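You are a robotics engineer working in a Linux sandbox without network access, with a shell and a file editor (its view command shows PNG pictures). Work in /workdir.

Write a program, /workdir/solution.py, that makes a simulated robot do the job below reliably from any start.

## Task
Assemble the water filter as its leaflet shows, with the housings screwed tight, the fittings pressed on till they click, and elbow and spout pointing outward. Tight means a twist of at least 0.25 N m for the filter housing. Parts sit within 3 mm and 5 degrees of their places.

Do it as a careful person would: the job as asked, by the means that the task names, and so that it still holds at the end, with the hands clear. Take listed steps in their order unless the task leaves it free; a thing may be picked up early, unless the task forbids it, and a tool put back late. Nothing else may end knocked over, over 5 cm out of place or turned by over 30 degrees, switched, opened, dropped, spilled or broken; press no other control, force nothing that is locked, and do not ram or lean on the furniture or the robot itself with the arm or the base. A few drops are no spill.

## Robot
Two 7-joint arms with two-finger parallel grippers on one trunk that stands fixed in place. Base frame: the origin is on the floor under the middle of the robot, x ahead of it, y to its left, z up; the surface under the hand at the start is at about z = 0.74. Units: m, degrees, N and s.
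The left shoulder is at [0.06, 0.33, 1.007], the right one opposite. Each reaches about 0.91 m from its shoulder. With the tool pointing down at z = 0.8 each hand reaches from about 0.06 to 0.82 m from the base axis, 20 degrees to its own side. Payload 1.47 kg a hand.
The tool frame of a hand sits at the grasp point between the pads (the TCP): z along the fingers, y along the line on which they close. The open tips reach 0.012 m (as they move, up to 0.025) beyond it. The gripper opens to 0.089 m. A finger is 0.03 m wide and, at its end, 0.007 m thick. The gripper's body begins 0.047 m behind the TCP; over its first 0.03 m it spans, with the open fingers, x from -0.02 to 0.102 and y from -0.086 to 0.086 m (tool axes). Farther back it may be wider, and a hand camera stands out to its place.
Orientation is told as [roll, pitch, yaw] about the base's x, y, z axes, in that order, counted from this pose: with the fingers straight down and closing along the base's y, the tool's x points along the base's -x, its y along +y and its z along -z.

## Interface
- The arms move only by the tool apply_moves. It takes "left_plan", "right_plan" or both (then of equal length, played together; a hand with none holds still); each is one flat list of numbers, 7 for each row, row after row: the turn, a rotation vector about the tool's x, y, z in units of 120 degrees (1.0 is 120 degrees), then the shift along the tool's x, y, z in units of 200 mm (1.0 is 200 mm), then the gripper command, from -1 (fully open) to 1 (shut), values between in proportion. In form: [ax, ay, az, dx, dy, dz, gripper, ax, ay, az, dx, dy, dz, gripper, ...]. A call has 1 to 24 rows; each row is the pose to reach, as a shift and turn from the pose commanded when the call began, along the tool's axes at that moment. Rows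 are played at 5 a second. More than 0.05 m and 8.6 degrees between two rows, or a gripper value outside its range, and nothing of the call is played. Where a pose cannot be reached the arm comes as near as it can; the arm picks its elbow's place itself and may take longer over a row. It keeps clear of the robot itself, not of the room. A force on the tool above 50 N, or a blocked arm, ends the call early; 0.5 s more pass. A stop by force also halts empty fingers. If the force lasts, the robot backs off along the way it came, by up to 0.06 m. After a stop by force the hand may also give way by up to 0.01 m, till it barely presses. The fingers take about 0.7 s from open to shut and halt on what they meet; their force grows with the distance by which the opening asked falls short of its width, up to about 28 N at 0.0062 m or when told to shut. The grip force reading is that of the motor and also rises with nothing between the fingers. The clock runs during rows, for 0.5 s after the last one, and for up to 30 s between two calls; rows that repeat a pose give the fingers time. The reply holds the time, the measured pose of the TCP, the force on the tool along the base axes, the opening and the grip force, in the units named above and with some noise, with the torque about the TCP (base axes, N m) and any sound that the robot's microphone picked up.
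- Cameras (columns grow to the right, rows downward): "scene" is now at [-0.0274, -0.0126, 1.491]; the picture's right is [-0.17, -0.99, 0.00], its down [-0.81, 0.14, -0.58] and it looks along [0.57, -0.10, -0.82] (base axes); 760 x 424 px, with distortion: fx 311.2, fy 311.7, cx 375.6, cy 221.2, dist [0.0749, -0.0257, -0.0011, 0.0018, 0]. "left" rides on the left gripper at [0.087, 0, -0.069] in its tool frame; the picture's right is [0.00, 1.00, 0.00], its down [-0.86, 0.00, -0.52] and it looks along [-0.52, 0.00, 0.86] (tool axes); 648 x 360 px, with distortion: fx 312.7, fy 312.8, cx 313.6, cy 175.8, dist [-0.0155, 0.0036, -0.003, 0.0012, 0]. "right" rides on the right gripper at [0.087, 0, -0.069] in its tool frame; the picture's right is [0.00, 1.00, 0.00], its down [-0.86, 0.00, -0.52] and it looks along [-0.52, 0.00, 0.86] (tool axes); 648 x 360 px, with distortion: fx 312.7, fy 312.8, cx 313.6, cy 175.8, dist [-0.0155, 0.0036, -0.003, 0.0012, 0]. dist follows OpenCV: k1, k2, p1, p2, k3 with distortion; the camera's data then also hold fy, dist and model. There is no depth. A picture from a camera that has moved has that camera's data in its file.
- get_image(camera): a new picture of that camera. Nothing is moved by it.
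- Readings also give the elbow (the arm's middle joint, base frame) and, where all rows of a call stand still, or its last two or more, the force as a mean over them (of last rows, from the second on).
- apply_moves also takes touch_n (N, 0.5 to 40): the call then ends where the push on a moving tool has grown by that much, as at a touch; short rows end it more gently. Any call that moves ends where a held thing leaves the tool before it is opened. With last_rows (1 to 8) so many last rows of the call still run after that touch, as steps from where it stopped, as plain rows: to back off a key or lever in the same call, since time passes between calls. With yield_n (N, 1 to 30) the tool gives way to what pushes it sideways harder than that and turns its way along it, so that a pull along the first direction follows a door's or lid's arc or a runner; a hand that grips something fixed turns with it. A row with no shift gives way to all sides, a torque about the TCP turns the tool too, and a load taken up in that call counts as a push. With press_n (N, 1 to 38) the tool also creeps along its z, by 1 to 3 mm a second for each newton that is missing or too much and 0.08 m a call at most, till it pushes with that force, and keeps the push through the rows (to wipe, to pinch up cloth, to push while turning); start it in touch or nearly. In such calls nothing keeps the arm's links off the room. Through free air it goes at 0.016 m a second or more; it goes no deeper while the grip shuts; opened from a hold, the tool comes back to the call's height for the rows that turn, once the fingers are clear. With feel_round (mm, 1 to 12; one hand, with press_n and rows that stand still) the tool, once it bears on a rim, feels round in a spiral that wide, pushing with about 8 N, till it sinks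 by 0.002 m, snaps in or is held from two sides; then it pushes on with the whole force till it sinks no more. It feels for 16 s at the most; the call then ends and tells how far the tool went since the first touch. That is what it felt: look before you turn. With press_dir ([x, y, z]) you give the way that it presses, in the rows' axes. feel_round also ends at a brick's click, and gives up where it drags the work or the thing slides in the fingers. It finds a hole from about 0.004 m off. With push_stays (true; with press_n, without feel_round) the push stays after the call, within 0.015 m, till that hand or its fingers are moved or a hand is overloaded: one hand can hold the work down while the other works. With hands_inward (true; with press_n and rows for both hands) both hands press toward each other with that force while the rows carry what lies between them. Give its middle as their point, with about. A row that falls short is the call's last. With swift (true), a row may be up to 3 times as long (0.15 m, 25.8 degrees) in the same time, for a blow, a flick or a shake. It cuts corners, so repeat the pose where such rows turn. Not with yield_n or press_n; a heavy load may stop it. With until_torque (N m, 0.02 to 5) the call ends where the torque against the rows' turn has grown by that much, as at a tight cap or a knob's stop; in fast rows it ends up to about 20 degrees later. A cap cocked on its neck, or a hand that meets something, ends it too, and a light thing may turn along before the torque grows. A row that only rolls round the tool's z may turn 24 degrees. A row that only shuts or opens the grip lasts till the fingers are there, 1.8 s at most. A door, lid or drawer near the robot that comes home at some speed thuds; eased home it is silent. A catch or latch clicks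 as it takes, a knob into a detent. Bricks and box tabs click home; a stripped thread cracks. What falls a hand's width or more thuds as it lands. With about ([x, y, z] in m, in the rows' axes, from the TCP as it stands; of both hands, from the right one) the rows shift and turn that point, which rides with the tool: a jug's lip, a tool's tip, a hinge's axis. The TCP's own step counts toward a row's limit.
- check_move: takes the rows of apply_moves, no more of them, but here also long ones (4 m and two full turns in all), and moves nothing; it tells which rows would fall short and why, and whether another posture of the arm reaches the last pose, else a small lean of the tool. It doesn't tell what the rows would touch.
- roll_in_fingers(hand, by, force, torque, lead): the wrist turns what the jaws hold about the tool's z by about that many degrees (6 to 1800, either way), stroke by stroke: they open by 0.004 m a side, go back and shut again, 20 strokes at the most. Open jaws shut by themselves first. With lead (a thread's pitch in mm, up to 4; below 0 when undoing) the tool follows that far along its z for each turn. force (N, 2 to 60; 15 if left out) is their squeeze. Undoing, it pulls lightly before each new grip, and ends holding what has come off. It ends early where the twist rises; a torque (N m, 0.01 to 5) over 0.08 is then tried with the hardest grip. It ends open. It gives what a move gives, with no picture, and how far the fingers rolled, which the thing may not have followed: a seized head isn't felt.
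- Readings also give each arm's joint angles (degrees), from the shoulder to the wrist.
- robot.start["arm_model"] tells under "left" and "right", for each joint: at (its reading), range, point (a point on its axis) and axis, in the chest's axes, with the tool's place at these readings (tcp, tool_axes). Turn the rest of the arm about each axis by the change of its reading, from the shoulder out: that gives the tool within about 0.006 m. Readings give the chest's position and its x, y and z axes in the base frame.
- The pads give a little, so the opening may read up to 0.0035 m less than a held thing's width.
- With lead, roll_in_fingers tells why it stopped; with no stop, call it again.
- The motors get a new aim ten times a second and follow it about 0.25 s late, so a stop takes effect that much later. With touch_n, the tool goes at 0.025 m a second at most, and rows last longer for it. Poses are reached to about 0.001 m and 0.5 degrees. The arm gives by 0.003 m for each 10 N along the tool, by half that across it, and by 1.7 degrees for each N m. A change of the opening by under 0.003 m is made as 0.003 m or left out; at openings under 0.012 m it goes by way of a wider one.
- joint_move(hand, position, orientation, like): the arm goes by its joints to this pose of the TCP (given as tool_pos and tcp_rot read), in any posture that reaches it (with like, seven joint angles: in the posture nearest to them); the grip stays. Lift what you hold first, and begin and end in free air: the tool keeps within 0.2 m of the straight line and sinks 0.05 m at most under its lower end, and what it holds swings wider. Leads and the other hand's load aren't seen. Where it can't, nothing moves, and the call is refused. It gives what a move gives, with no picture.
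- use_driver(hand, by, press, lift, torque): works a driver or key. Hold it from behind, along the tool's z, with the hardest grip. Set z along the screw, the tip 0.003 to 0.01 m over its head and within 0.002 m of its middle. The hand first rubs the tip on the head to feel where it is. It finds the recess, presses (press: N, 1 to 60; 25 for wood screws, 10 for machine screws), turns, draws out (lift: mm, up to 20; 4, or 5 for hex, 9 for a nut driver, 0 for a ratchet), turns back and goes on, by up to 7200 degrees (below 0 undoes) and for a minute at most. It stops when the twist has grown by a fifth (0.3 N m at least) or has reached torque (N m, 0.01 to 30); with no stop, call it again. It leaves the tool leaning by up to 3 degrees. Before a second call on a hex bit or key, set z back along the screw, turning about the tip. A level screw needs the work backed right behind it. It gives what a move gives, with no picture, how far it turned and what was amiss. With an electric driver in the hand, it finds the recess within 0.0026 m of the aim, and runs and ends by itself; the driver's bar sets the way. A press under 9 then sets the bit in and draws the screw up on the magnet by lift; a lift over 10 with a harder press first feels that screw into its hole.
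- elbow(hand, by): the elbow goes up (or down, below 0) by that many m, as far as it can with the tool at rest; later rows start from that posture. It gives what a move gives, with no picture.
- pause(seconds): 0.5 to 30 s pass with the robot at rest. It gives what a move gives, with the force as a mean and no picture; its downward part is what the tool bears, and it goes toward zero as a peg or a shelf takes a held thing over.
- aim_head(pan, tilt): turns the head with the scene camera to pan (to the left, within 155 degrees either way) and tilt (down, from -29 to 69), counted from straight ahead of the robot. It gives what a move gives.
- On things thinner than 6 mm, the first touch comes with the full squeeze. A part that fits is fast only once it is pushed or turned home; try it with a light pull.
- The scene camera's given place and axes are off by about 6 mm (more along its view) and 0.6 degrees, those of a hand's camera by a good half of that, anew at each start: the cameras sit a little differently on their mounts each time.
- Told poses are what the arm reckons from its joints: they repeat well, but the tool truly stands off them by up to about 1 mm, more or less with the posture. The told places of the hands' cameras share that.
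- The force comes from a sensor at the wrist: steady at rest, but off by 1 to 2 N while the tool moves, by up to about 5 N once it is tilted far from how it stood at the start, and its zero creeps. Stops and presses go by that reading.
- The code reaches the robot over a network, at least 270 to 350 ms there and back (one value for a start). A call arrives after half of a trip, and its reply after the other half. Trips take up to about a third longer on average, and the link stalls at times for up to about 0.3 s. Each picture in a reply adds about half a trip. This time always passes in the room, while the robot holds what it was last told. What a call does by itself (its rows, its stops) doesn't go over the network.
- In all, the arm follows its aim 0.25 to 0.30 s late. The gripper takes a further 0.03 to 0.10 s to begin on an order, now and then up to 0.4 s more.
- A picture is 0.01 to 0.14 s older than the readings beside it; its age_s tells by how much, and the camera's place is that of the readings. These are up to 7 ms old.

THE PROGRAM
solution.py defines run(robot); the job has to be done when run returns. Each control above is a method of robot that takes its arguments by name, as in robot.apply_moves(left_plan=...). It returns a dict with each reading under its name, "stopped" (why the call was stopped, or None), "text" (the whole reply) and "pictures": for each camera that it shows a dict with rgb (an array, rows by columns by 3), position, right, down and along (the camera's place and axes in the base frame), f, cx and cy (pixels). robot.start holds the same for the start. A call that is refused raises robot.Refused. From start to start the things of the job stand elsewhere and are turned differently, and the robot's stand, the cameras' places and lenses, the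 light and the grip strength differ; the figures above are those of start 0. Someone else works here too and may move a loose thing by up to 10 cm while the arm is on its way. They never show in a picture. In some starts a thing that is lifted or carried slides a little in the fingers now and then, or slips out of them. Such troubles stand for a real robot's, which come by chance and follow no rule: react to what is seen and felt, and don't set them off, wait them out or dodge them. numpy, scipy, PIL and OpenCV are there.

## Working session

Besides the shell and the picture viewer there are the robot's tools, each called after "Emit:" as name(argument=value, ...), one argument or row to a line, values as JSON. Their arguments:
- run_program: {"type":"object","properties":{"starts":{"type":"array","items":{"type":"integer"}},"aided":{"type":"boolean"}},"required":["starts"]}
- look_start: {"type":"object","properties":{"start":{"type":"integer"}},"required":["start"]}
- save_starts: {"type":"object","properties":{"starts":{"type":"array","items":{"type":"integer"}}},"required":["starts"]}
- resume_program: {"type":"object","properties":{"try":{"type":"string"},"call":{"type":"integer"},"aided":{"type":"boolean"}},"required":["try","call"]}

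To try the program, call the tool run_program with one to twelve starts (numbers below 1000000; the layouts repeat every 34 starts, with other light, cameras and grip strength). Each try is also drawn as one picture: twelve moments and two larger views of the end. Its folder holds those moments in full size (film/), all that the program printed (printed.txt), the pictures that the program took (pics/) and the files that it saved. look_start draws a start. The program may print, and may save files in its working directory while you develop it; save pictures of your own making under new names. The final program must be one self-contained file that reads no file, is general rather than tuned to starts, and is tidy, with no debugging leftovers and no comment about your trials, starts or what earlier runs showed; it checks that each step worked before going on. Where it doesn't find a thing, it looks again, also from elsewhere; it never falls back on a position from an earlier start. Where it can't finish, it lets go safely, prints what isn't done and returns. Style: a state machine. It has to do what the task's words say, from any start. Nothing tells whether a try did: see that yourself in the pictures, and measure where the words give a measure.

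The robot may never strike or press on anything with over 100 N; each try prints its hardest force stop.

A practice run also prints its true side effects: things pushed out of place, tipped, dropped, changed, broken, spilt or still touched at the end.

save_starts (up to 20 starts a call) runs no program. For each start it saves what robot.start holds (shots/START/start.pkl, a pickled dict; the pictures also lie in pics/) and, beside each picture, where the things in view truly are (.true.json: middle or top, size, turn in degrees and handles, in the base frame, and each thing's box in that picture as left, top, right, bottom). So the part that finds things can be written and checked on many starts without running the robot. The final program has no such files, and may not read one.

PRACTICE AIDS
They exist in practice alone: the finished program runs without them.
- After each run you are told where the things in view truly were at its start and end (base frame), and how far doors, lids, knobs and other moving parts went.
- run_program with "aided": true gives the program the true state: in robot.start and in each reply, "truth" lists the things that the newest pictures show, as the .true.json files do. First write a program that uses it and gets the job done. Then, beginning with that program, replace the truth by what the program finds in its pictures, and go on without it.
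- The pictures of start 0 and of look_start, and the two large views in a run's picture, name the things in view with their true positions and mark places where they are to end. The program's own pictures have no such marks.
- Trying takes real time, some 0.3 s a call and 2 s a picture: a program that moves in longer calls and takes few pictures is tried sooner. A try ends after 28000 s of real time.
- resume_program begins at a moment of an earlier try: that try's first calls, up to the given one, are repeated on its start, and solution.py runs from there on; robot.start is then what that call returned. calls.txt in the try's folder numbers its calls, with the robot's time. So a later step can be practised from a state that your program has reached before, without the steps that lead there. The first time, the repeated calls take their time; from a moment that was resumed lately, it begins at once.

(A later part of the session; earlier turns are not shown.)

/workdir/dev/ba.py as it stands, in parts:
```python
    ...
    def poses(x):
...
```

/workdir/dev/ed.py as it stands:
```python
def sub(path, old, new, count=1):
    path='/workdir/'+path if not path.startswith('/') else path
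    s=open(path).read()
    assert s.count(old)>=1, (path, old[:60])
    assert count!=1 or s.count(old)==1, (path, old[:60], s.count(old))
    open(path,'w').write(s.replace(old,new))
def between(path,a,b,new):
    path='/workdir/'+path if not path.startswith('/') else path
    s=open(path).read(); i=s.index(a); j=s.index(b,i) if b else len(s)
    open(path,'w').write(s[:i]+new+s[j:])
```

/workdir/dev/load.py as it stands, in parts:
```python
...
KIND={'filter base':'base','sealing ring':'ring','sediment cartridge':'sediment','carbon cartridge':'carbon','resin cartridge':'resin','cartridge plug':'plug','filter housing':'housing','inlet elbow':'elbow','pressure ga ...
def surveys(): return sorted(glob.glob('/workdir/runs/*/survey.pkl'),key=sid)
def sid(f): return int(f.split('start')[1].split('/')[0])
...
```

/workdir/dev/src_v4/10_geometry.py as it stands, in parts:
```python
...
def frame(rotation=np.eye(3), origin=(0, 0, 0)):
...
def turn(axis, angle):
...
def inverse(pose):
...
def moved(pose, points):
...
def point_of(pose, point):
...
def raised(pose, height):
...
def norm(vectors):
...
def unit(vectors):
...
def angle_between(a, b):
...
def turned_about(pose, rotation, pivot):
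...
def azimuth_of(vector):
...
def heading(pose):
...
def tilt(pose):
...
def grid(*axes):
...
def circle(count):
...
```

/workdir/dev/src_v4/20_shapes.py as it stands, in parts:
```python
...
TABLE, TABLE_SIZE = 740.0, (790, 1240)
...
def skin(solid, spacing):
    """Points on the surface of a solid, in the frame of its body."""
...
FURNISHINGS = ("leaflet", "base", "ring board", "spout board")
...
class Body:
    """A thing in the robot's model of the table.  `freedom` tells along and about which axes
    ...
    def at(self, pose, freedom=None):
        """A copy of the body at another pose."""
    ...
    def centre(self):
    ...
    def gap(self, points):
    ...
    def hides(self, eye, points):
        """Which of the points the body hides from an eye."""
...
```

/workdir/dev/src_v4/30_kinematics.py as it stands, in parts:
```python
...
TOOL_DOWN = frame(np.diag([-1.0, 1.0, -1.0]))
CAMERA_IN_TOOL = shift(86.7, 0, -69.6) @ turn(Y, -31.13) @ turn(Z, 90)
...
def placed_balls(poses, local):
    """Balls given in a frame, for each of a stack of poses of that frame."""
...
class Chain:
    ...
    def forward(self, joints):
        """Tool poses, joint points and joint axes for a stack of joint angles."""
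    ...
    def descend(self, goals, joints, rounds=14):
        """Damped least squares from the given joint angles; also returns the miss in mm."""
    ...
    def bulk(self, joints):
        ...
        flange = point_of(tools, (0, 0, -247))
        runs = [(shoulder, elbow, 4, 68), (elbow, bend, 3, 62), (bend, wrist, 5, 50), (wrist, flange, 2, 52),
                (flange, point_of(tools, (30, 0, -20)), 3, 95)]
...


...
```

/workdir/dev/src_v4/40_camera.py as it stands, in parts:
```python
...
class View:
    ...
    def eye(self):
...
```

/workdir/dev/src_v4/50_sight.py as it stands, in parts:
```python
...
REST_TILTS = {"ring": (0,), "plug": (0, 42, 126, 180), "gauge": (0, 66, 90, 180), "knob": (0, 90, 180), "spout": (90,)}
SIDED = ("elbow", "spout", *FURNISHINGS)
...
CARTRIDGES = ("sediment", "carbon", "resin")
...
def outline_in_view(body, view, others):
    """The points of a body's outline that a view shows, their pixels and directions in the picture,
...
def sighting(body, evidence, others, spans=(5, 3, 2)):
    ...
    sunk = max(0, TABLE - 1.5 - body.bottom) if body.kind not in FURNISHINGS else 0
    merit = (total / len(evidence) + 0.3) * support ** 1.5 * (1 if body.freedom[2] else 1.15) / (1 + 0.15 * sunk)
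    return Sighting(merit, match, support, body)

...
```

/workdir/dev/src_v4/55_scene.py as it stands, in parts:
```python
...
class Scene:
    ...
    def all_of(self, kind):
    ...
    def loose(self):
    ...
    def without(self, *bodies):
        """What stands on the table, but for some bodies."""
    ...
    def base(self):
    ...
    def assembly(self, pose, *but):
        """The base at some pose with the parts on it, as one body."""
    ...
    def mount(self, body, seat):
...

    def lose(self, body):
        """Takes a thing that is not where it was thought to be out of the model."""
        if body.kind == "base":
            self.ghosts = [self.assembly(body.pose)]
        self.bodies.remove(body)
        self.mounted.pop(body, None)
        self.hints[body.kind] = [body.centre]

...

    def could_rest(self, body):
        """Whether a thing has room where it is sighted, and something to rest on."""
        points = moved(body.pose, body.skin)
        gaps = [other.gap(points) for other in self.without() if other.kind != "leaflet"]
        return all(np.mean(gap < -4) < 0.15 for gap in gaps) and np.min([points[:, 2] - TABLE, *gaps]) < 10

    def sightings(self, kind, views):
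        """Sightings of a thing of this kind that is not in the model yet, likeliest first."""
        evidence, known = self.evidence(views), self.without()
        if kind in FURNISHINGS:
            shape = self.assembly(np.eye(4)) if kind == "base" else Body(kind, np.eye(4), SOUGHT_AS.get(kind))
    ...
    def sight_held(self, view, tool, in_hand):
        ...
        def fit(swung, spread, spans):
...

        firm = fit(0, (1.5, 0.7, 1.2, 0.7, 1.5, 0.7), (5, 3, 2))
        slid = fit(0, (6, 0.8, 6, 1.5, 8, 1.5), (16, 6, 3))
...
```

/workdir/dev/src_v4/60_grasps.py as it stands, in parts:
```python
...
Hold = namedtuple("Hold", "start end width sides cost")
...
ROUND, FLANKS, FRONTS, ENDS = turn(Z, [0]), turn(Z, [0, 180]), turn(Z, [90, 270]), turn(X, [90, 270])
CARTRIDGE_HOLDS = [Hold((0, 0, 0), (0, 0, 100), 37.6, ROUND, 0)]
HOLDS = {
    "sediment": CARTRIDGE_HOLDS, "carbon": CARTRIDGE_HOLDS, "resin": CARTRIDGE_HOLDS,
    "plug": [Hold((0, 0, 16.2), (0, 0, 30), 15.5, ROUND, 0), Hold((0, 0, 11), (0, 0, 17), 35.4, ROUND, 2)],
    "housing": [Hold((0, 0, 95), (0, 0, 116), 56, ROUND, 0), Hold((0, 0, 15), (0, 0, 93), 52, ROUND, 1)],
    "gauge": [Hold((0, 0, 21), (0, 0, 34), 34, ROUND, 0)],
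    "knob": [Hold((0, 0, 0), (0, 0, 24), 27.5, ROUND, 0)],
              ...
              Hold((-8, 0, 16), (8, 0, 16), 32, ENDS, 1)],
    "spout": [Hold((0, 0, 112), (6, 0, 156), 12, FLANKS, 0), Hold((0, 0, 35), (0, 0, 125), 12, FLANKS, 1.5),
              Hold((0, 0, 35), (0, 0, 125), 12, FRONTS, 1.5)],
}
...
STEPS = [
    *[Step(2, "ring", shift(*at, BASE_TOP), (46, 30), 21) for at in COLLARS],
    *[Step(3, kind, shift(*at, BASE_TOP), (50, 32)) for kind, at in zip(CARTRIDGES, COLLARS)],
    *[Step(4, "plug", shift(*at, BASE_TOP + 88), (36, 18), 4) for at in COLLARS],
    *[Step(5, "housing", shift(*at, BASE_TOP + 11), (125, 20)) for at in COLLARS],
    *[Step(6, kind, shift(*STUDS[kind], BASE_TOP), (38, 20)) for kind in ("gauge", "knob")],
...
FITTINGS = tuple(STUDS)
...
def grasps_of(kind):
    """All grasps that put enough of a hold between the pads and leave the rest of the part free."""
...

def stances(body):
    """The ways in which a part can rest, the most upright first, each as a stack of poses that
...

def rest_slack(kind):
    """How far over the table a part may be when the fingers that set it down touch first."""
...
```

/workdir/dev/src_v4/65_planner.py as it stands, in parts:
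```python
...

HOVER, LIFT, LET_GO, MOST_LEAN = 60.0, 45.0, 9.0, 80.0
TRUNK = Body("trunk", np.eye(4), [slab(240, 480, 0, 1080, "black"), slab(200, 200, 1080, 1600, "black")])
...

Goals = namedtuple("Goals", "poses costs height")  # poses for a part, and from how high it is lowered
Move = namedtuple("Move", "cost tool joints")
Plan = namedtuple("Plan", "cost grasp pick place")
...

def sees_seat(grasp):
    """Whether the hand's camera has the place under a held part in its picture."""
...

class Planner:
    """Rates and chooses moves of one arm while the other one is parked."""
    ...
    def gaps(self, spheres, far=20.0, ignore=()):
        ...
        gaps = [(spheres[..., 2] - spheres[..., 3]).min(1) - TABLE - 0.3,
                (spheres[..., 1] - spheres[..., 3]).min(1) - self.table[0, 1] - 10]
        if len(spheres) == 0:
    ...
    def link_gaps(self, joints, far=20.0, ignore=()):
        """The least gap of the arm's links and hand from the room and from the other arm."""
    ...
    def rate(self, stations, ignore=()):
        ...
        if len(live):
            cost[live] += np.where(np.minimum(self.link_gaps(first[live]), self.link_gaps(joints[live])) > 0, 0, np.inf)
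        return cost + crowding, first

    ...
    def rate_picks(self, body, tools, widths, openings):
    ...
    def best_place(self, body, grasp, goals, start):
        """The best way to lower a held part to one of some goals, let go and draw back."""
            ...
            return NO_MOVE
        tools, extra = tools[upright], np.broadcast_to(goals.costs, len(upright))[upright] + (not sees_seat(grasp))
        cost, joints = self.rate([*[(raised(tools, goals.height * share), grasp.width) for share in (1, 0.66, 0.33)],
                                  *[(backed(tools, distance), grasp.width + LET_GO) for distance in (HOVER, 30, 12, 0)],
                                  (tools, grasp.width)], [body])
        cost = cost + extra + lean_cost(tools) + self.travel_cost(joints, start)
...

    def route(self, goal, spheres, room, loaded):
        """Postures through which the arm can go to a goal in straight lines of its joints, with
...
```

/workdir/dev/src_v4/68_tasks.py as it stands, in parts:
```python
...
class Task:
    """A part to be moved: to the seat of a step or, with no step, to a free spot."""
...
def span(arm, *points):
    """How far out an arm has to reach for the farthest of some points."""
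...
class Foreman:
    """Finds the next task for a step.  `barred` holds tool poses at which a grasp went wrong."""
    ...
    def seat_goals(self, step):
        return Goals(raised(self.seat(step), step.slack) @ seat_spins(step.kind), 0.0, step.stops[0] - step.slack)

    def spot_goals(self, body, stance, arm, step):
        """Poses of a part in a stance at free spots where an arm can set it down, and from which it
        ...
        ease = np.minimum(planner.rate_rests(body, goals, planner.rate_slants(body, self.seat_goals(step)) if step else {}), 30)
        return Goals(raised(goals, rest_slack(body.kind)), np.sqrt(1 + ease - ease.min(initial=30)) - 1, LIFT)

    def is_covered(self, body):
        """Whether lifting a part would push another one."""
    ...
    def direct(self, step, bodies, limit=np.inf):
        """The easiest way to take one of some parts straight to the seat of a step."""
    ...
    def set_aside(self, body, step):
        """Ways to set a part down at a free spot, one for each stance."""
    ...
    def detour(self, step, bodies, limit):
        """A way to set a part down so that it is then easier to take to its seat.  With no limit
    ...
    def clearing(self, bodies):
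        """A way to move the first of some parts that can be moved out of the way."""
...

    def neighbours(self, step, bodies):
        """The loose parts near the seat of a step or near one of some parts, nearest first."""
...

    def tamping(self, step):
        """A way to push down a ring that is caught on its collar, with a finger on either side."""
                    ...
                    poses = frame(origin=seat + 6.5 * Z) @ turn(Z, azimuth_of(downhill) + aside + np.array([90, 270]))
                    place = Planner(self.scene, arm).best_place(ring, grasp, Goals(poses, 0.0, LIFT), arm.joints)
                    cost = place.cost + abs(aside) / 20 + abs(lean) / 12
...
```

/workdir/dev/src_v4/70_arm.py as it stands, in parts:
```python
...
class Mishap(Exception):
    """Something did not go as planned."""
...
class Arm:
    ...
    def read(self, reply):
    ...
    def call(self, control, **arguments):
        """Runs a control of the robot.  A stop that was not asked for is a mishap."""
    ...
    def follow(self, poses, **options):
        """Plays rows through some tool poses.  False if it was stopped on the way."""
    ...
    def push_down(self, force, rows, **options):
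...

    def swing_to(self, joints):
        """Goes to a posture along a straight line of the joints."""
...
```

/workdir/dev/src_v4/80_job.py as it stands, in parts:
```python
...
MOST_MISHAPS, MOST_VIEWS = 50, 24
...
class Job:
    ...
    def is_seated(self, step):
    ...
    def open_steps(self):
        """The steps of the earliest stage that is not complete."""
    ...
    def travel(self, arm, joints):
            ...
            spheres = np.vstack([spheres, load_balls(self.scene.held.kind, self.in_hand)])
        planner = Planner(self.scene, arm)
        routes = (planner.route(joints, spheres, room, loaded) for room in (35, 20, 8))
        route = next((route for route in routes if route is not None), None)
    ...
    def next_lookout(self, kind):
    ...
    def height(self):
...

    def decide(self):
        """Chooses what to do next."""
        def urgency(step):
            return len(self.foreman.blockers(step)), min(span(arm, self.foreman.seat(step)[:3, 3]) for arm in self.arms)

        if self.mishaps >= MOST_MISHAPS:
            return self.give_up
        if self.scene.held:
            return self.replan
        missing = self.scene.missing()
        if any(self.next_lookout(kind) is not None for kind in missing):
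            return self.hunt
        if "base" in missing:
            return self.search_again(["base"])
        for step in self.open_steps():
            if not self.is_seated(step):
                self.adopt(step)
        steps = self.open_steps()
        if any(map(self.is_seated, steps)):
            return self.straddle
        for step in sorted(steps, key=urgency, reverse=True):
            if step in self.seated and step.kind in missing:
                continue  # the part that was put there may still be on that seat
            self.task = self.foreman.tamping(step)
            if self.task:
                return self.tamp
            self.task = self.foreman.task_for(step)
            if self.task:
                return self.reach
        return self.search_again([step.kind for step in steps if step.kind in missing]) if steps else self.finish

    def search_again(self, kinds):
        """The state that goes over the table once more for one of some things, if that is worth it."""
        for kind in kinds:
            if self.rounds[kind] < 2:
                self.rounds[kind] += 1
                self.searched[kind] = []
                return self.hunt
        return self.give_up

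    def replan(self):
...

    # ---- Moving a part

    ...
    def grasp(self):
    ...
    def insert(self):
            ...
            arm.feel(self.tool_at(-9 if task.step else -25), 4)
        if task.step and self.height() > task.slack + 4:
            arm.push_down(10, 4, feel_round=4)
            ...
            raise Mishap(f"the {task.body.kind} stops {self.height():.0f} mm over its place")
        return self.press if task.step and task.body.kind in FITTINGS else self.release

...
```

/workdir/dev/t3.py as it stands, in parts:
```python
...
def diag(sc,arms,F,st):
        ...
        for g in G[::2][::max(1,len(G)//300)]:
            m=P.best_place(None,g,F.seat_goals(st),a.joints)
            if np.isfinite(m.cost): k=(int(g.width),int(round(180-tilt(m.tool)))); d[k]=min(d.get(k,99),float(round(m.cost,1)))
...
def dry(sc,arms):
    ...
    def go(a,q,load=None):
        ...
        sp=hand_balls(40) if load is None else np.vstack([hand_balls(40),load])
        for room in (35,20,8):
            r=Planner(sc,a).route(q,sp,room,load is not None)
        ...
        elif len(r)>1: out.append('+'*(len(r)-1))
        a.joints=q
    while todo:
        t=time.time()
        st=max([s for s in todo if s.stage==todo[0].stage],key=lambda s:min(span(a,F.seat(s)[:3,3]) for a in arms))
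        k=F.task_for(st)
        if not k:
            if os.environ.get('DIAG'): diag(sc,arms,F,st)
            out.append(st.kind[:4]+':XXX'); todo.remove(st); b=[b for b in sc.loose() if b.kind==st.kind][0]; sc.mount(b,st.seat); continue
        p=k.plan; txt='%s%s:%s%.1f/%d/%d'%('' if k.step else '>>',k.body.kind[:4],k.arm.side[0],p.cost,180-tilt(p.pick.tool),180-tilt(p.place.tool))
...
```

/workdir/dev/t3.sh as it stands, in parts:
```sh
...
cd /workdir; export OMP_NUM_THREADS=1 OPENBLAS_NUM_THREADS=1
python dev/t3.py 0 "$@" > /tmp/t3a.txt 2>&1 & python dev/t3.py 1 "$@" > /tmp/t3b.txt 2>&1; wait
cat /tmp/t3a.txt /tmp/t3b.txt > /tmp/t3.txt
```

```bash
cd /workdir; cat > /tmp/e.py <<'EOF'
exec(open('/workdir/dev/ed.py').read())
# 1 empty evidence
sub('src/50_sight.py','total / len(evidence) + 0.3','total / max(len(evidence), 1) + 0.3')
# 8 leaflet
between('src/55_scene.py','    def could_rest','    def sightings','''    def could_rest(self, body):
        """Whether a thing has room where it is sighted, and something to rest on.  What seems to
        be in or under the leaning leaflet is one of its drawings."""
        if any(leaflet.hides(body.centre + 500 * Z, body.centre[None] - 10 * Z)[0] for leaflet in self.all_of("leaflet")):
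            return body.kind in FURNISHINGS
        points = moved(body.pose, body.skin)
        gaps = [other.gap(points) for other in self.without() if other.kind != "leaflet"]
        return all(np.mean(gap < -4) < 0.15 for gap in gaps) and np.min([points[:, 2] - TABLE, *gaps]) < 10

''')
# 4 board goes with the spout
sub('src/55_scene.py','''            self.ghosts = [self.assembly(body.pose)]
''','''            self.ghosts = [self.assembly(body.pose)]
        for board in self.all_of("spout board") if body.kind == "spout" else []:
            self.lose(board)
''')
# held part with too little outline
sub('src/55_scene.py','''        firm = fit(0, (1.5''','''        if len(outline_in_view(self.held.at(tool @ in_hand), view, [])[0]) < 20:
            return in_hand, False
        firm = fit(0, (1.5''')
# 5 links
sub('src/30_kinematics.py','(bend, wrist, 5, 50), (wrist, flange, 2, 52)','(bend, wrist, 5, 56), (wrist, flange, 2, 58)')
sub('src/65_planner.py','''            cost[live] += np.where(np.minimum(self.link_gaps(first[live]), self.link_gaps(joints[live])) > 0, 0, np.inf)
''','''            gaps = np.minimum(np.minimum(self.link_gaps(first[live]), self.link_gaps(joints[live])), 20)
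            cost[live] += np.where(gaps > 0, 3 * (1 - gaps / 20) ** 2, np.inf)
''')
# 2/6 view of the seat
between('src/65_planner.py','def sees_seat','class Planner','''def blindness(kind, grasp, upside_down):
    """The cost of a grasp with which the hand's camera does not see the foot of the held part
    from the side, or has not the place under it in its picture."""
    body = Body(kind, np.eye(4))
    camera = grasp.tool @ CAMERA_IN_TOOL
    if upside_down:
        camera = turned_about(camera, turn(X, 180), body.middle)
    foot = body.skin[body.skin[:, 2] < 25]
    _, down, along = point_of(inverse(camera), -25 * Z)
    hidden = angle_between(camera[:3, 3], Z) < 17 or np.mean(body.hides(camera[:3, 3], foot)) > 0.85
    return 5 * hidden + (abs(down) > 0.52 * along)


''')
sub('src/65_planner.py','''Goals = namedtuple("Goals", "poses costs height")  # poses for a part, and from how high it is lowered''',
 '''Goals = namedtuple("Goals", "poses costs height by_sight")  # poses for a part; from how high and how it is lowered''')
sub('src/65_planner.py','''        tools, extra = tools[upright], np.broadcast_to(goals.costs, len(upright))[upright] + (not sees_seat(grasp))
''','''        tools, extra = tools[upright], np.broadcast_to(goals.costs, len(upright))[upright]
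        if goals.by_sight:
            extra = extra + blindness(body.kind, grasp, goals.poses[upright][0, 2, 2] < 0)
''')
sub('src/68_tasks.py','0.0, step.stops[0] - step.slack)','0.0, step.stops[0] - step.slack, True)')
sub('src/68_tasks.py','ease.min(initial=30)) - 1, LIFT)','ease.min(initial=30)) - 1, LIFT, False)')
sub('src/68_tasks.py','Goals(poses, 0.0, LIFT)','Goals(poses, 0.0, LIFT, False)')
sub('dev/t3.py','P.best_place(None,g','P.best_place(Body(st.kind,np.eye(4)),g')
sub('dev/t3.py',"b=[b for b in sc.loose() if b.kind==st.kind][0]; sc.mount(b,st.seat); continue","[sc.mount(b,st.seat) for b in [b for b in sc.loose() if b.kind==st.kind][:1]]; continue")
# spout sides
sub('src/60_grasps.py','''Hold((0, 0, 112), (6, 0, 156), 12, FLANKS, 0), Hold((0, 0, 35), (0, 0, 125), 12, FLANKS, 1.5),
              Hold((0, 0, 35), (0, 0, 125), 12, FRONTS, 1.5)],''','''Hold((0, 0, 112), (6, 0, 156), 12, FLANKS, 0), Hold((0, 0, 45), (0, 0, 135), 12, ALL_SIDES, 1.5)],''')
sub('src/60_grasps.py','''CARTRIDGE_HOLDS = [''','''ALL_SIDES = turn(Z, np.arange(0, 360, 30))
CARTRIDGE_HOLDS = [''')
EOF
python /tmp/e.py; cat > /tmp/a.py <<'EOF'
exec(open('/workdir/dev/load.py').read())
for k in ['ring',*HOLDS]:
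    t=time.time(); G=grasps_of(k); t=time.time()-t; d={}
    for g in G:
        x=g.tool[:3,0]; key=(int(g.width),int(round(180-tilt(g.tool)))*(1 if x[2]>=-1e-6 else -1))+((int(round(azimuth_of(x))),) if k in SIDED else ())
        if abs(key[1])<80: d.setdefault(key,[]).append(blindness(k,g,False))
    print(k,len(G),'%.1fs'%t,' '.join('%s:%s'%('/'.join(map(str,a)),''.join(map(str,sorted(set(map(int,b)))))) for a,b in sorted(d.items())))
EOF
python /tmp/a.py
```

```text
ring 12 0.0s 9/0:0 9/8:0 9/16:0
sediment 6736 1.6s 37/-75:01 37/-60:01 37/-45:01 37/-30:0 37/-15:0 37/0:0 37/15:05 37/30:5 37/45:5 37/60:05 37/75:016
carbon 6736 1.6s 37/-75:01 37/-60:01 37/-45:01 37/-30:0 37/-15:0 37/0:0 37/15:05 37/30:5 37/45:5 37/60:05 37/75:016
resin 6736 1.6s 37/-75:01 37/-60:01 37/-45:01 37/-30:0 37/-15:0 37/0:0 37/15:05 37/30:5 37/45:5 37/60:05 37/75:016
plug 1024 0.3s 15/-75:0 15/-60:0 15/-45:0 15/-30:0 15/-15:0 15/0:0 15/15:0 15/30:5 15/45:5 15/60:5 15/75:0 35/-75:0 35/-60:0 35/-45:0 35/-30:0 35/-15:0 35/0:0 35/15:0 35/30:05 35/45:5 35/60:05 35/75:0
housing 3864 1.3s 52/-75:01 52/-60:01 52/-45:0 52/-30:0 52/30:5 52/45:5 52/60:5 52/75:016 56/-75:1 56/-60:1 56/-45:1 56/-30:01 56/-15:0 56/0:0 56/15:05 56/30:5 56/45:5 56/60:5 56/75:16
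gauge 1156 0.2s 34/-75:0 34/-60:0 34/-45:0 34/-30:0 34/-15:0 34/0:05 34/15:5 34/30:5 34/45:5 34/60:5 34/75:5
knob 1156 0.2s 27/-75:0 27/-60:0 27/-45:0 27/-30:0 27/-15:0 27/0:0 27/15:0 27/30:05 27/45:5 27/60:05 27/75:0
elbow 11544 2.3s 20/-75/0:0 20/-75/180:0 20/-60/0:0 20/-60/180:0 20/-45/0:0 20/-45/180:0 20/-30/0:0 20/-30/180:0 20/-15/0:0 20/-15/180:0 20/0/0:0 20/0/180:0 20/15/0:0 20/15/180:0 20/30/0:05 20/30/180:05 20/45/0:5 20/45/180:5 20/60/0:05 20/60/180:05 20/75/0:0 20/75/180:0 44/-75/-90:0 44/-75/90:0 44/-60/-90:0 44/-60/90:0 44/-45/-90:0 44/-45/90:0 44/-30/-90:0 44/-30/90:0 44/-15/-90:0 44/-15/90:0 44/0/-90:0 44/0/90:0 44/15/-90:0 44/15/90:0 44/30/-90:05 44/30/90:05 44/45/-90:5 44/45/90:5 44/60/-90:05 44/60/90:05 44/75/-90:0 44/75/90:0
spout 40464 16.2s 12/-75/-150:01 12/-75/-120:01 12/-75/-90:01 12/-75/-60:01 12/-75/-30:01 12/-75/0:01 12/-75/30:01 12/-75/60:01 12/-75/90:01 12/-75/120:01 12/-75/150:01 12/-75/180:01 12/-60/-150:01 12/-60/-120:01 12/-60/-90:01 12/-60/-60:01 12/-60/-30:0 12/-60/0:1 12/-60/30:0 12/-60/60:01 12/-60/90:01 12/-60/120:01 12/-60/150:01 12/-60/180:01 12/-45/-150:01 12/-45/-120:01 12/-45/-90:01 12/-45/-60:0 12/-45/0:1 12/-45/60:0 12/-45/90:01 12/-45/120:01 12/-45/150:01 12/-45/180:01 12/-30/-150:0 12/-30/-120:0 12/-30/-90:0 12/-30/0:01 12/-30/90:0 12/-30/120:0 12/-30/150:0 12/-30/180:01 12/-15/-150:0 12/-15/-120:0 12/-15/-90:0 12/-15/0:05 12/-15/90:0 12/-15/120:0 12/-15/150:0 12/-15/180:0 12/0/0:5 12/0/180:05 12/15/-90:05 12/15/-60:05 12/15/-30:5 12/15/0:5 12/15/30:5 12/15/60:05 12/15/90:05 12/15/180:05 12/30/-90:5 12/30/-60:5 12/30/-30:5 12/30/0:5 12/30/30:5 12/30/60:5 12/30/90:5 12/30/180:5 12/45/-120:5 12/45/-90:5 12/45/-60:5 12/45/-30:5 12/45/0:5 12/45/30:5 12/45/60:5 12/45/90:5 12/45/120:5 12/45/180:5 12/60/-120:5 12/60/-90:5 12/60/-60:5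 12/60/-30:5 12/60/0:5 12/60/30:5 12/60/60:5 12/60/90:5 12/60/120:5 12/60/180:5 12/75/-150:016 12/75/-120:016 12/75/-90:016 12/75/-60:016 12/75/-30:016 12/75/0:016 12/75/30:016 12/75/60:016 12/75/90:016 12/75/120:016 12/75/150:016 12/75/180:56
```

```bash
cd /workdir; cat > /tmp/e.py <<'EOF'
exec(open('/workdir/dev/ed.py').read())
between('src/65_planner.py','def blindness','class Planner','''def blindness(kind, grasp, upside_down):
    """The cost of a grasp with which the hand's camera has not the place under the held part in
    its picture, or does not see the foot of a tall part from the side."""
    body, camera = Body(kind, np.eye(4)), grasp.tool @ CAMERA_IN_TOOL
    if upside_down:
        camera = turned_about(camera, turn(X, 180), body.middle)
    _, down, along = point_of(inverse(camera), -25 * Z)
    eye, foot = camera[:3, 3], body.skin[body.skin[:, 2] < 25]
    hidden = body.half[2] > 30 and (angle_between(eye, Z) < 17 or np.mean(body.hides(eye, foot)) > 0.85)
    return 5 * hidden + (abs(down) > 0.52 * along)


''')
sub('src/60_grasps.py','Hold((0, 0, 45), (0, 0, 135), 12, ALL_SIDES, 1.5)','Hold((0, 0, 72), (0, 0, 135), 12, ALL_SIDES, 1.5)')
sub('src/60_grasps.py','np.arange(0, 360, 30))\nCART','np.arange(0, 360, 45))\nCART')

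# routes: escapes, narrow stretches
between('src/65_planner.py','    def route(self',None,'''    def clearance(self, joints, spheres, far, loaded):
        """The room around the arm and around some balls in its tool frame, for a stack of postures.
        A load is kept over the table.  The robot itself keeps the links off its trunk."""
        tools = self.chain.forward(joints)[0]
        gaps = np.minimum(self.gaps(placed_balls(tools, spheres), far).min(1), self.link_gaps(joints, far, [TRUNK]))
        return np.minimum(gaps, tools[:, 0, 3] - self.table[0, 0] - far) if loaded else gaps

    def way_stations(self, goal):
        """Postures by which a way may go: above and behind the straight line, and around its ends."""
        shares, inward, up = grid((0, 0.5, 1), (0, 70, 170), (25, 60, 110, 180, 270)).T[..., None]
        seeds = self.joints + shares * (goal - self.joints)
        steps = unit((self.chain.shoulder - self.chain.forward(seeds)[0][:, :3, 3]) * (1, 1, 0)) * inward + Z * up
        seeds = np.vstack([seeds, np.repeat([self.joints, goal], 8, 0)])
        tools = frame(origin=np.vstack([steps, np.tile(45 * circle(8) + 15 * Z, (2, 1))])) @ self.chain.forward(seeds)[0]
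        joints, miss = self.chain.descend(tools, seeds)
        return joints[(miss < 1) & ((joints > self.chain.limits[:, 0] + 3) & (joints < self.chain.limits[:, 1] - 3)).all(1)]

    def route(self, goal, spheres, room, loaded):
        """Postures through which the arm can go to a goal in straight lines of its joints, with
        this much room except near the ends."""
        def has_room(joints, places):
            away = norm(places[:, None] - ends)
            leaving = end_gaps - 1.5 + 0.2 * np.maximum(away - 25, 0) - np.clip(away / 10, 0, 0.3 * np.maximum(end_gaps, 0))
            return self.clearance(joints, spheres, room, loaded) > np.minimum(leaving.min(1), room - 0.1)

        def passable(a, b):
            joints = np.linspace(nodes[a], nodes[b], 4 + int(np.abs(nodes[a] - nodes[b]).max() / 4))
            way = self.chain.forward(joints)[0][:, :3, 3]
            aside = norm(way - np.linspace(way[0], way[-1], len(way)))
            return aside.max() < 160 and way[:, 2].min() > min(way[[0, -1], 2]) - 35 and has_room(joints, way).all()

        nodes = np.vstack([self.joints, goal, self.way_stations(goal)])
        places = self.chain.forward(nodes)[0][:, :3, 3]
        ends, end_gaps = places[:2], self.clearance(nodes[:2], spheres, room, loaded)
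        lengths = 150 + norm(places[:, None] - places) + np.abs(nodes[:, None] - nodes).max(2)
        queue, left = [(0.0, 0.0, [0])], {0, 1, *np.flatnonzero(has_room(nodes, places))}
        while queue:
            _, so_far, path = heapq.heappop(queue)
            if path[-1] in left and (len(path) == 1 or passable(*path[-2:])):
                if path[-1] == 1:
                    return nodes[path[1:]]
                left.remove(path[-1])
                for node in left:
                    length = so_far + lengths[path[-1], node]
                    heapq.heappush(queue, (length + lengths[node, 1] * (node != 1), length, path + [node]))
        return None

    def stretches(self, goal, spheres, loaded):
        """The roomiest route to a goal, or None, as the last posture of each of its stretches and
        whether that stretch is narrow."""
        routes = (self.route(goal, spheres, room, loaded) for room in (35, 20, 8, 1))
        route, found = next((route for route in routes if route is not None), None), []
        if route is None:
            return None
        for start, end in itertools.pairwise([self.joints, *route]):
            way = np.linspace(start, end, 4 + int(np.abs(end - start).max() / 2))
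            narrow = self.clearance(way, spheres, NARROW, False) < NARROW - 0.1
            narrow = ndimage.binary_closing(np.pad(narrow[:-1] | narrow[1:], 3), iterations=3)[3:-3]
            found += [(way[i + 1], narrow[i]) for i in range(len(narrow)) if i + 1 == len(narrow) or narrow[i] != narrow[i + 1]]
        return found
''')
sub('src/65_planner.py','HOVER, LIFT, LET_GO, MOST_LEAN = 60.0, 45.0, 9.0, 80.0','HOVER, LIFT, LET_GO, NARROW, MOST_LEAN = 60.0, 45.0, 9.0, 16.0, 80.0')
between('src/70_arm.py','    def swing_to',None,'''    def way_to(self, joints):
        """The tool poses on the straight line of the joints to a posture."""
        return self.chain.forward(np.linspace(self.joints, joints, 2 + int(np.abs(joints - self.joints).max() / 2)))[0][1:]

    def swing_to(self, joints):
        way = self.way_to(joints)
        orientation = Rotation.from_matrix((way[-1] @ TOOL_DOWN)[:3, :3]).as_euler("xyz", degrees=True)
        try:
            self.call("joint_move", hand=self.side, position=(way[-1, :3, 3] / 1000).tolist(),
                      orientation=orientation.tolist(), like=joints.tolist())
        except self.robot.Refused:
            self.follow(way)
''')
between('src/80_job.py','        planner = Planner(self.scene, arm)\n        routes','    def lose','''        stretches = Planner(self.scene, arm).stretches(joints, spheres, loaded)
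        if stretches is None:
            raise Mishap(f"the {arm.side} arm has no free way")
        for posture, narrow in stretches:
            start = arm.pose
            if not narrow:
                arm.swing_to(posture)
            elif not arm.follow(arm.way_to(posture), touch_n=10):
                self.way_out = start
                raise Mishap(f"the {arm.side} hand met something on its way")

''')
sub('dev/t3.py','for room in (35,20,8):','for room in (35,20,8,1):')
sub('dev/t3.py',"        a.joints=q\n","        if r is not None and os.environ.get('NARROW'): out.append('['+''.join('N' if n else 'w' for _,n in Planner(sc,a).stretches(q,sp,load is not None))+']')\n        a.joints=q\n")

# order of the steps, clearing last
between('src/68_tasks.py','    def neighbours',  '    def tamping','''    def making_room(self, step):
        """A way to move aside a loose part that lies near the seat of a step or near a part for it."""
        def distance(other):
            places = [body.centre for body in self.scene.loose() if body.kind == step.kind and body is not other]
            return other.gap(np.array([self.seat(step)[:3, 3], *places])).min()

        near = [other for other in self.scene.loose() if other.kind != "spout" and distance(other) < 130]
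        return self.counted(step, self.clearing(sorted(near, key=distance))) if self.detours[step] < 8 else None

    def counted(self, step, detour):
        if detour:
            self.detours.update([step, detour.body])
        return detour

    def task_for(self, step):
        """The task that takes a part to the seat of a step, or else one that helps toward it."""
        blockers = self.blockers(step)
        bodies = [body for body in blockers or self.scene.loose() if body.kind == step.kind]
        if len(blockers) > min(1, len(bodies)):
            return self.counted(step, self.clearing(blockers))
        free = sorted((body for body in bodies if not self.is_covered(body)), key=lambda body: self.scene.base.gap(body.centre))
        strays = [body for body in free if self.scene.base.gap(body.centre) < body.reach]
        task = strays and self.direct(step, strays) or self.direct(step, free)
        if task and (task.plan.cost < 8 or self.detours[step]) or self.detours[step] > 7:
            return task
        return self.counted(step, self.detour(step, free, task.plan.cost if task else np.inf)) or task

    def task_with(self, arm, step, grasp, tries):
        """What to do with the held part after some tries: take it to the seat of a step, or set it
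        down in a stance or, at last, just as it hangs."""
        def choices():
            seat = [(step, self.seat_goals(step))] if step and not self.blockers(step) else []
            yield from seat if tries < 2 else []
            for stance in stances(body):
                yield None, self.spot_goals(body, stance, arm, step)
            yield from seat if tries < 5 else []
            yield None, self.spot_goals(body, lowered(body, turn(Z, np.arange(0, 360, 30)) @ arm.pose @ inverse(grasp.tool)), arm, None)

        body, planner = self.scene.held, Planner(self.scene, arm)
        for chosen, goals in choices():
            place = planner.best_place(body, grasp, goals, arm.joints)
            if np.isfinite(place.cost):
                return Task(arm, body, chosen, Plan(place.cost, grasp, None, place))
        return None

''')
between('src/60_grasps.py','def stances','def rest_slack','''def lowered(body, poses):
    """Poses shifted so that the body's middle is over the origin and its lowest point at zero."""
    poses = frame(origin=-point_of(poses, body.middle)) @ poses
    return raised(poses, -moved(poses, body.skin)[..., 2].min(1))


def stances(body):
    """The ways in which a part can rest, the most upright first, each as a stack of lowered poses
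    that differ in heading."""
    for lean in sorted({lean for lean in REST_TILTS.get(body.kind, (0, 90)) if lean <= 90}):
        poses = turn(Y, lean) @ turn(Z, (0,) if lean == 0 else (90, 270) if body.kind in SIDED else (0, 180))
        if lean == 0 and body.kind in CARTRIDGES:
            poses = np.concatenate([poses, turn(X, 180) @ poses])
        yield lowered(body, (turn(Z, np.arange(0, 360, 30))[:, None] @ poses).reshape(-1, 4, 4))


''')
between('src/80_job.py','    def decide(self)','    # ---- Moving a part','''    def decide(self):
        """Chooses what to do next."""
        def urgency(step):
            nearness = min(span(arm, self.foreman.seat(step)[:3, 3]) for arm in self.arms)
            return len(self.foreman.blockers(step)), step.kind != "spout", nearness

        if self.mishaps >= MOST_MISHAPS:
            return self.give_up
        if self.scene.held:
            return self.replan
        missing = self.scene.missing()
        if any(self.next_lookout(kind) is not None for kind in missing):
            return self.hunt
        if "base" in missing:
            return self.search_again(["base"])
        for step in self.open_steps():
            if not self.is_seated(step):
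                self.adopt(step)
        steps = sorted(self.open_steps(), key=urgency, reverse=True)
        if any(map(self.is_seated, steps)):
            return self.straddle
        # A part that was put on a seat and is missing may still be there.
        ready = [step for step in steps if step not in self.seated or step.kind not in missing]
        for step in ready:
            if task := self.foreman.tamping(step) or self.foreman.task_for(step):
                self.task = task
                return self.reach if task.plan.pick else self.tamp
        for step in ready:
            if task := self.foreman.making_room(step):
                self.task = task
                return self.reach
        return self.search_again([step.kind for step in steps]) if steps else self.finish

    def search_again(self, kinds):
        """The state that looks afresh for the things of one of some kinds, if that is worth it."""
        for kind in kinds:
            if self.rounds[kind] < 2:
                self.rounds[kind] += 1
                self.searched[kind] = []
                for body in self.scene.loose():
                    if body.kind == kind:
                        self.lose(body)
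                return self.decide
        return self.give_up

    def replan(self):
        """Chooses anew where to take the held part."""
        self.tries += 1
        grasp = self.task.plan.grasp._replace(tool=inverse(self.in_hand))
        step = self.task.step if self.scene.all_of("base") else None
        task = self.foreman.task_with(self.task.arm, step, grasp, self.tries)
        if task is None or self.tries > 8:
            return self.lay_down
        self.task = task
        return self.carry

''')
sub('src/55_scene.py','self.hints[body.kind] = [body.centre]','self.hints[body.kind] = [body.centre, *self.hints.get(body.kind, [])]')
between('src/80_job.py','        if task.step and self.height() > task.slack + 4:','        return self.press if','''        caught = 9 if task.body.kind in FITTINGS else task.slack + 4
        if task.step and self.height() > caught:
            arm.push_down(10, 4, feel_round=4 + 2 * min(self.tries, 2))
        self.mind_grip()
        if task.step and not -6 < self.height() < caught:
            raise Mishap(f"the {task.body.kind} stops {self.height():.0f} mm over its place")
''')
EOF
python /tmp/e.py; python - <<'EOF'
exec(open('/workdir/dev/ed.py').read())
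sub('dev/t3.py',"""        st=max([s for s in todo if s.stage==todo[0].stage],key=lambda s:min(span(a,F.seat(s)[:3,3]) for a in arms))
        k=F.task_for(st)
""","""        opn=sorted([s for s in todo if s.stage==todo[0].stage],key=lambda s:(s.kind!='spout',min(span(a,F.seat(s)[:3,3]) for a in arms)),reverse=True)
        st,k=next(((s,k) for f in (F.task_for,F.making_room) for s in opn if (k:=f(s))),(opn[0],None))
""")
EOF
NARROW=1 DIAG=1 timeout 560 dev/t3.sh 36 53 54 47; cut -c1-1500 /tmp/t3.txt
```

```text
36 [w] + [ww] ring:l5.2/15/16 + [ww] + [ww] ring:l3.1/0/0 + [ww] + [ww] ring:l2.9/0/0 + [wNN] + [ww] resi:l2.3/14/14 + [NNw] + [ww] carb:l1.0/14/14 + [Nww] + [ww] sedi:l1.0/14/14 + [ww] + [ww] plug:l4.8/29/30 [w] + [ww] plug:l4.1/0/0 [w] + [ww] plug:l2.0/0/0 [w] [wN] + [wwN] hous:r5.9/44/45[6.1/23/60](7s) + [NwwN] + [wwN] hous:r5.8/29/59[1.5/0/180] + [Nww] + [ww] >>hous:r2.4/2/0^89(9s) ++ [www] +++ [wwwwN] hous:r4.2/59/30[1.1/0/180] [wNw] + [ww] knob:r3.1/14/14 + [wwN] + [Nww] gaug:r1.8/15/14 + [ww] + [ww] >>elbo:r9.3/26/30^89(15s) + [ww] +++ [wwww] >>elbo:r7.8/59/30^0(7s) + [wNwwN] + [Nww] elbo:r4.3/0/0 + [wwN] + [wNww] spou:r2.8/29/30(9s) 75s
54 + [ww] + [ww] ring:l3.2/0/0 [w] + [ww] ring:l3.8/7/7 [w] + [ww] ring:l3.1/0/0 [w] + [ww] carb:l0.9/0/0 + [wwN] + [ww] sedi:l1.1/15/14 + [NwwN] + [ww] resi:l4.6/59/30 + [Nww] + [Nww] plug:l2.1/0/0 + [ww] + [ww] plug:l4.0/14/14 + [ww] + [ww] plug:l2.1/0/0 [w] [w] ++ [www] >>hous:r9.7/21/74^0(6s) ++ [www] [wN] + [wwN] hous:l1.3/14/14[1.1/0/180] [Nw] + [wwN] ++ [wwwN] hous:r5.1/39/45[1.1/0/180] + [NwwN] ++ [NwwwN] hous:r6.5/32/59[1.1/0/180] + [NwwN] ++ [NwwwN] gaug:r6.4/15/14 + [NwNw] + [ww] ++ [wwwN] knob:l5.3/30/30(8s) [Nw] [w] ++ [wwwN] >>elbo:r15.1/25/30^89(10s) + [NwwNw] +++ [wwww] >>elbo:r7.7/59/30^0(8s) [wNwN] ++ [www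] elbo:r4.3/30/30 + [wwN] + [ww] spou:r8.8/29/30(13s) 73s
47 [w] + [ww] ring:l3.3/0/0 [w] + [ww] ring:l3.2/0/0 [w] + [ww] ring:l3.1/0/0 + [wN] + [ww] sedi:l0.8/0/0 [Nw] + [ww] carb:l0.9/0/0 + [wwN] + [ww] resi:l1.1/15/14 + [NNw] + [ww] plug:l3.1/0/0 [w] + [ww] plug:l2.0/0/0 [w] + [ww] plug:l6.0/10/45 [w] + [ww] ++ [NwwwN] hous:r5.5/25/59[1.1/0/180] + [ww] + [NwwN] hous:r7.0/14/74[1.1/0/180](6s) ++ [wwNN] ++ [wwwN] hous:r7.4/44/45[1.1/0/180] + [NwwN] ++ [NwwwN] gaug:r1.6/0/0 ++ [Nwww] ++ [wwwN] knob:r2.5/0/0 + [Nww] [w] ++ [wwwN] >>elbo:l5.2/18/14^89(15s) + [ww] + [ww] +++ [wwwwN] >>elbo:r7.7/59/30^0(5s) [Nw] [wN] elbo:r2.0/14/14 + [wwN] ++ [www] spou:r1.0/0/0(9s) 68s
  DIAG housing seat [671.9 113.5 787. ] [649, 755]
     place left {(56, 75): 4.7, (56, 60): 3.4, (56, 45): 2.4, (56, 30): 0.8, (56, 15): 0.3, (56, 0): 1.1, (52, 60): 2.7, (52, 45): 1.7, (52, 75): 4.2}
     place right {(56, 75): 4.9, (56, 60): 3.6, (56, 45): 2.6, (56, 30): 0.9, (52, 60): 2.8, (52, 45): 1.8, (52, 75): 3.9}
    body [ 626.2 -587.9  767.5] tilt 91 covered False [1078, 621] near []
      pick left {}
      pick right {}
53 [w] + [ww] ring:l3.4/0/0 + [ww] + [ww] ring:l4.0/7/7 + [ww] + [ww] ring:l3.2/0/0 [wN] + [ww] carb:l1.2/15/14 + [NwwN] ++ [www] resi:l1.2/15/14 + [Nww] + [ww] sedi:l0.7/0/0 + [ww] + [ww] plug:l4.3/24/14 [w] [w] + [ww] plug:r3.5/0/0 [w] [w] + [ww] plug:l2.1/0/0 [w] [w] + [ww] >>hous:r8.8/12/74^0(8s) + [ww] [wN] + [wwN] hous:l1.3/14/14[2.5/0/180] [Nw] + [wwN] + [NwwN] hous:r7.5/20/74[1.3/0/180] hous:XXX ++ [wwwN] +++ [NwwwwN] knob:r2.1/0/0 + [Nww] + [wwN] gaug:r1.6/14/14 + [ww] ++ [www] >>elbo:r8.5/30/59^0(5s) ++ [www] + [ww] ++ [wwwN] elbo:l2.0/14/14 [w] [wN] [w] spou:r1.2/0/0 46s
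```

```bash
cd /workdir; cat > /tmp/a.py <<'EOF'
exec(open('/workdir/dev/t3.py').read().split("if __name__")[0])
import json
for f in surveys():
    s=pickle.load(open(f,'rb'))['start']; d=pickle.load(open(f[:-4]+'_found.pkl','rb')); T=d['table']
    out=[]
    for t in s['truth']:
        c=1000*np.array(t['centre'])
        if t['name'] in KIND and t['name']!='filter base' and (c[1]-T[0,1]<110 or T[1,1]-c[1]<60 or c[0]-T[0,0]<35): out.append('%s %s wall %.0f tilt %.0f'%(KIND[t['name']],c,c[1]-T[0,1],t['tilt']))
    print(sid(f),T[0],out)
for n in (19,):
    s=pickle.load(open('/workdir/shots/%d/start.pkl'%n,'rb'))
    for f in glob.glob('/workdir/shots/%d/pics/*scene*true.json'%n):
        J=json.load(open(f)); J=J if isinstance(J,list) else list(J.values())[0]
        for t in J:
            if 'housing' in t['name'] or t['name'] not in KIND: print({k:t[k] for k in t if k!='box'})
EOF
python /tmp/a.py
```

```text
34 [ 300. -710.] []
35 [ 350. -660.] ['carbon [383. 224. 790.] wall 884 tilt 0', 'housing [ 748. -622.  768.] wall 38 tilt 90']
36 [ 495. -610.] []
37 [ 300. -615.] ['housing [ 316. -374.  770.] wall 241 tilt 97']
38 [ 400. -610.] []
39 [ 305. -810.] []
40 [ 405. -610.] ['housing [ 599. -561.  768.] wall 49 tilt 90', 'knob [ 439. -270.  752.] wall 340 tilt 0']
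41 [ 350. -660.] []
42 [ 400. -610.] []
43 [ 405. -615.] ['plug [428. 125. 755.] wall 740 tilt 0', 'elbow [ 431. -421.  749.] wall 194 tilt 90', 'knob [ 434. -192.  752.] wall 423 tilt 0']
44 [ 350. -660.] []
45 [ 255. -765.] ['carbon [285.  49. 790.] wall 814 tilt 0']
46 [ 400. -610.] []
47 [ 400. -610.] []
48 [ 400. -560.] ['housing [412. -54. 768.] wall 506 tilt 90']
49 [ 300. -715.] ['elbow [ 329. -118.  749.] wall 597 tilt 90', 'knob [ 332. -404.  752.] wall 311 tilt 0']
50 [ 400. -610.] []
51 [ 450. -560.] []
52 [ 305. -615.] ['carbon [334. 125. 790.] wall 740 tilt 0', 'housing [ 507. -563.  768.] wall 52 tilt 90']
53 [ 400. -615.] ['housing [ 628. -588.  768.] wall 27 tilt 90']
54 [ 445. -615.] []
55 [ 355. -610.] ['knob [ 359. -279.  752.] wall 331 tilt 0']
56 [ 300. -615.] []
57 [ 300. -610.] ['carbon [328. 315. 790.] wall 925 tilt 0']
58 [ 300. -710.] []
59 [ 455. -615.] ['plug [471.  77. 755.] wall 692 tilt 0', 'housing [ 567. -577.  768.] wall 38 tilt 90']
60 [ 355. -615.] []
61 [ 400. -565.] []
62 [ 400. -665.] []
63 [ 355. -610.] []
64 [ 405. -560.] ['carbon [416. 235. 790.] wall 795 tilt 0', 'resin [430. 453. 790.] wall 1013 tilt 0']
65 [ 350. -610.] ['carbon [377. 330. 790.] wall 940 tilt 0']
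66 [ 355. -715.] ['elbow [ 544. -615.  749.] wall 100 tilt 90']
67 [ 400. -615.] []
69 [ 355. -660.] ['carbon [383. 224. 790.] wall 884 tilt 0', 'housing [ 747. -622.  768.] wall 38 tilt 90']Traceback (most recent call last):
  File "/tmp/a.py", line 14, in <module>
    for t in J:
             ^
TypeError: 'float' object is not iterable
```

```bash
cd /workdir; cat src/[0-9]*.py > solution.py; cat >> solution.py <<'EOF'

def run(robot):
    arm = Arm(robot, "right")
    arm.set_opening(0)
    for x, z in ((520, 900), (620, 1000)):
        tool = shift(x, -540, z) @ turn(X, -50) @ turn(Z, -90) @ TOOL_DOWN
        q, s = arm.chain.solve(tool[None]); print(q, s, tool[:3, :3].round(2))
        arm.swing_to(q[0])
        arm.feel(shift(y=-110) @ arm.pose, 3, 2)
        B = placed_balls(arm.pose, finger_balls(0)); print('tip y', (B[:, 1] - B[:, 3]).min(), arm.pose[:3, 3], arm.force, arm.stopped)
        B = placed_balls(arm.pose, palm_balls(0)); print('palm y', (B[:, 1] - B[:, 3]).min())
        arm.move(shift(y=60) @ arm.pose)
EOF
```

```text
(no output)
```

Emit:
run_program(
  starts=[53],
  aided=true,
)

```text
start 53: the program ran to its end; ended at 25 s after 9 calls; force stops 0; side effects: none; picture: runs/024_start53/film.png
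truly, at the start (base frame, m): filter base middle [0.645, 0.024, 0.771], turned -87.0 degrees; sealing ring middle [0.506, 0.417, 0.758], turned -93.0 degrees; sediment cartridge middle [0.675, 0.304, 0.798], turned -23.0 degrees; cartridge plug middle [0.676, 0.371, 0.763], turned -159.0 degrees; sealing ring middle [0.501, 0.33, 0.758], turned -93.0 degrees; carbon cartridge middle [0.464, 0.139, 0.79], turned -130.0 degrees; cartridge plug middle [0.616, 0.278, 0.762], turned -5.0 degrees; sealing ring middle [0.497, 0.243, 0.758], turned -93.0 degrees; resin cartridge middle [0.768, 0.152, 0.79], turned 75.0 degrees; cartridge plug middle [0.451, 0.036, 0.755], turned 118.0 degrees; filter housing middle [0.698, -0.214, 0.775], turned 12.0 degrees; filter housing middle [0.634, -0.284, 0.776], turned -9.0 degrees; filter housing middle [0.628, -0.588, 0.768], turned 84.0 degrees; inlet elbow middle [0.491, -0.182, 0.757], turned 150.0 degrees; pressure gauge middle [0.562, -0.232, 0.765], turned 129.0 degrees; flow knob middle [0.493, -0.377, 0.76], turned -84.0 degrees
truly, at the end (base frame, m): filter base middle [0.645, 0.024, 0.771], turned -87.0 degrees; sealing ring middle [0.506, 0.417, 0.758], turned -93.0 degrees; sediment cartridge middle [0.675, 0.304, 0.798], turned -23.0 degrees; cartridge plug middle [0.676, 0.371, 0.763], turned -159.0 degrees; sealing ring middle [0.501, 0.33, 0.758], turned -93.0 degrees; carbon cartridge middle [0.464, 0.139, 0.79], turned -130.0 degrees; cartridge plug middle [0.616, 0.278, 0.762], turned -5.0 degrees; sealing ring middle [0.497, 0.243, 0.758], turned -93.0 degrees; resin cartridge middle [0.768, 0.152, 0.79], turned 75.0 degrees; cartridge plug middle [0.451, 0.036, 0.755], turned 118.0 degrees; filter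 housing middle [0.698, -0.214, 0.775], turned 12.0 degrees; filter housing middle [0.634, -0.284, 0.776], turned -9.0 degrees; filter housing middle [0.628, -0.588, 0.768], turned 84.0 degrees; inlet elbow middle [0.491, -0.182, 0.757], turned 150.0 degrees; pressure gauge middle [0.562, -0.232, 0.765], turned 129.0 degrees; flow knob middle [0.493, -0.377, 0.76], turned -84.0 degrees
[[ -7.08995166  10.93110195   0.         124.97662653 -63.47176089
   58.18663719 -54.35034224]] [0.] [[-0.    1.    0.  ]
 [ 0.64  0.   -0.77]
 [-0.77 -0.   -0.64]]
tip y -621.7414761785964 [ 520.4 -593.3  900.1] [0.1 1.1 0.1] stopped in row 5 (right hand): the force on the tool changed by as much as was asked; the commanded pose now lies on the row's line, as far along as the tool got
palm y -591.6479036730153
[[ -4.33433352  19.89684118   0.          97.18724807 -54.44536437
   69.88819601 -70.99105288]] [0.] [[-0.    1.    0.  ]
 [ 0.64  0.   -0.77]
 [-0.77 -0.   -0.64]]
tip y -621.6522235628111 [ 620.5 -593.2 1000.1] [0.2 1.1 0. ] stopped in row 5 (right hand): the force on the tool changed by as much as was asked; the commanded pose now lies on the row's line, as far along as the tool got
palm y -591.5177201367356
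```

```bash
cd /workdir; python - <<'EOF'
exec(open('/workdir/dev/ed.py').read())
sub('src/65_planner.py','- self.table[0, 1] - 10]','- self.table[0, 1]]')
EOF
cat > /tmp/a.py <<'EOF'
exec(open('/workdir/dev/t3.py').read().split("if __name__")[0])
f=[f for f in surveys() if sid(f)==53][0]
sc,arms=load(f); F=Foreman(sc,arms); b=min(sc.all_of('housing'),key=lambda b:b.centre[1]); a=arms[1]
G=grasps_of('housing'); sp=turn(Z,azimuth_of(b.pose[2])+np.arange(0,360,15))
T=(b.pose@sp)[None]@np.array([g.tool for g in G])[:,None]; I=np.argwhere((T[...,2,2]<-0.4)&(np.abs(T[...,2,1])<0.75)&(T[...,1,2]<-0.2)); print(len(I))
for edge in (-610,-615,-620):
    sc.table[0,1]=edge
    c,j=Planner(sc,a).rate_picks(b,T[I[:,0],I[:,1]],np.array([G[i].width for i in I[:,0]]),np.array([G[i].opening for i in I[:,0]])); d={}
    for (i,k),cc in zip(I,c):
        if np.isfinite(cc): key=(int(G[i].width),int(round(180-tilt(G[i].tool))),int(np.degrees(np.arcsin(abs(T[i,k,2,1]))))); d[key]=min(d.get(key,99),float(round(cc+G[i].cost,1)))
    print(edge,d)
    t=F.task_for(STEPS[9]) if 0 else None
    print([ (t.plan.cost,tilt(t.goal),t.plan.grasp.opening,t.plan.pick.tool[:3,3]) for t in F.set_aside(b,STEPS[9])])
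EOF
python /tmp/a.py
```

```text
8716
-610 {(52, 90, 44): 9.0}
[]
-615 {(52, 105, 29): 7.3, (52, 90, 44): 5.8, (52, 75, 44): 7.9}
[(np.float64(11.76163394478442), np.float64(89.99999999999999), 62, array([ 583.9, -571.6,  786.7]))]
-620 {(52, 135, 29): 5.8, (52, 120, 29): 7.3, (52, 105, 29): 4.5, (52, 90, 29): 4.2, (52, 90, 44): 5.5, (52, 75, 29): 5.0, (52, 75, 44): 7.4, (52, 150, 29): 6.1}
[(np.float64(8.38510513684914), np.float64(89.99999999999999), 62, array([ 589.3, -573.3,  785. ]))]
```

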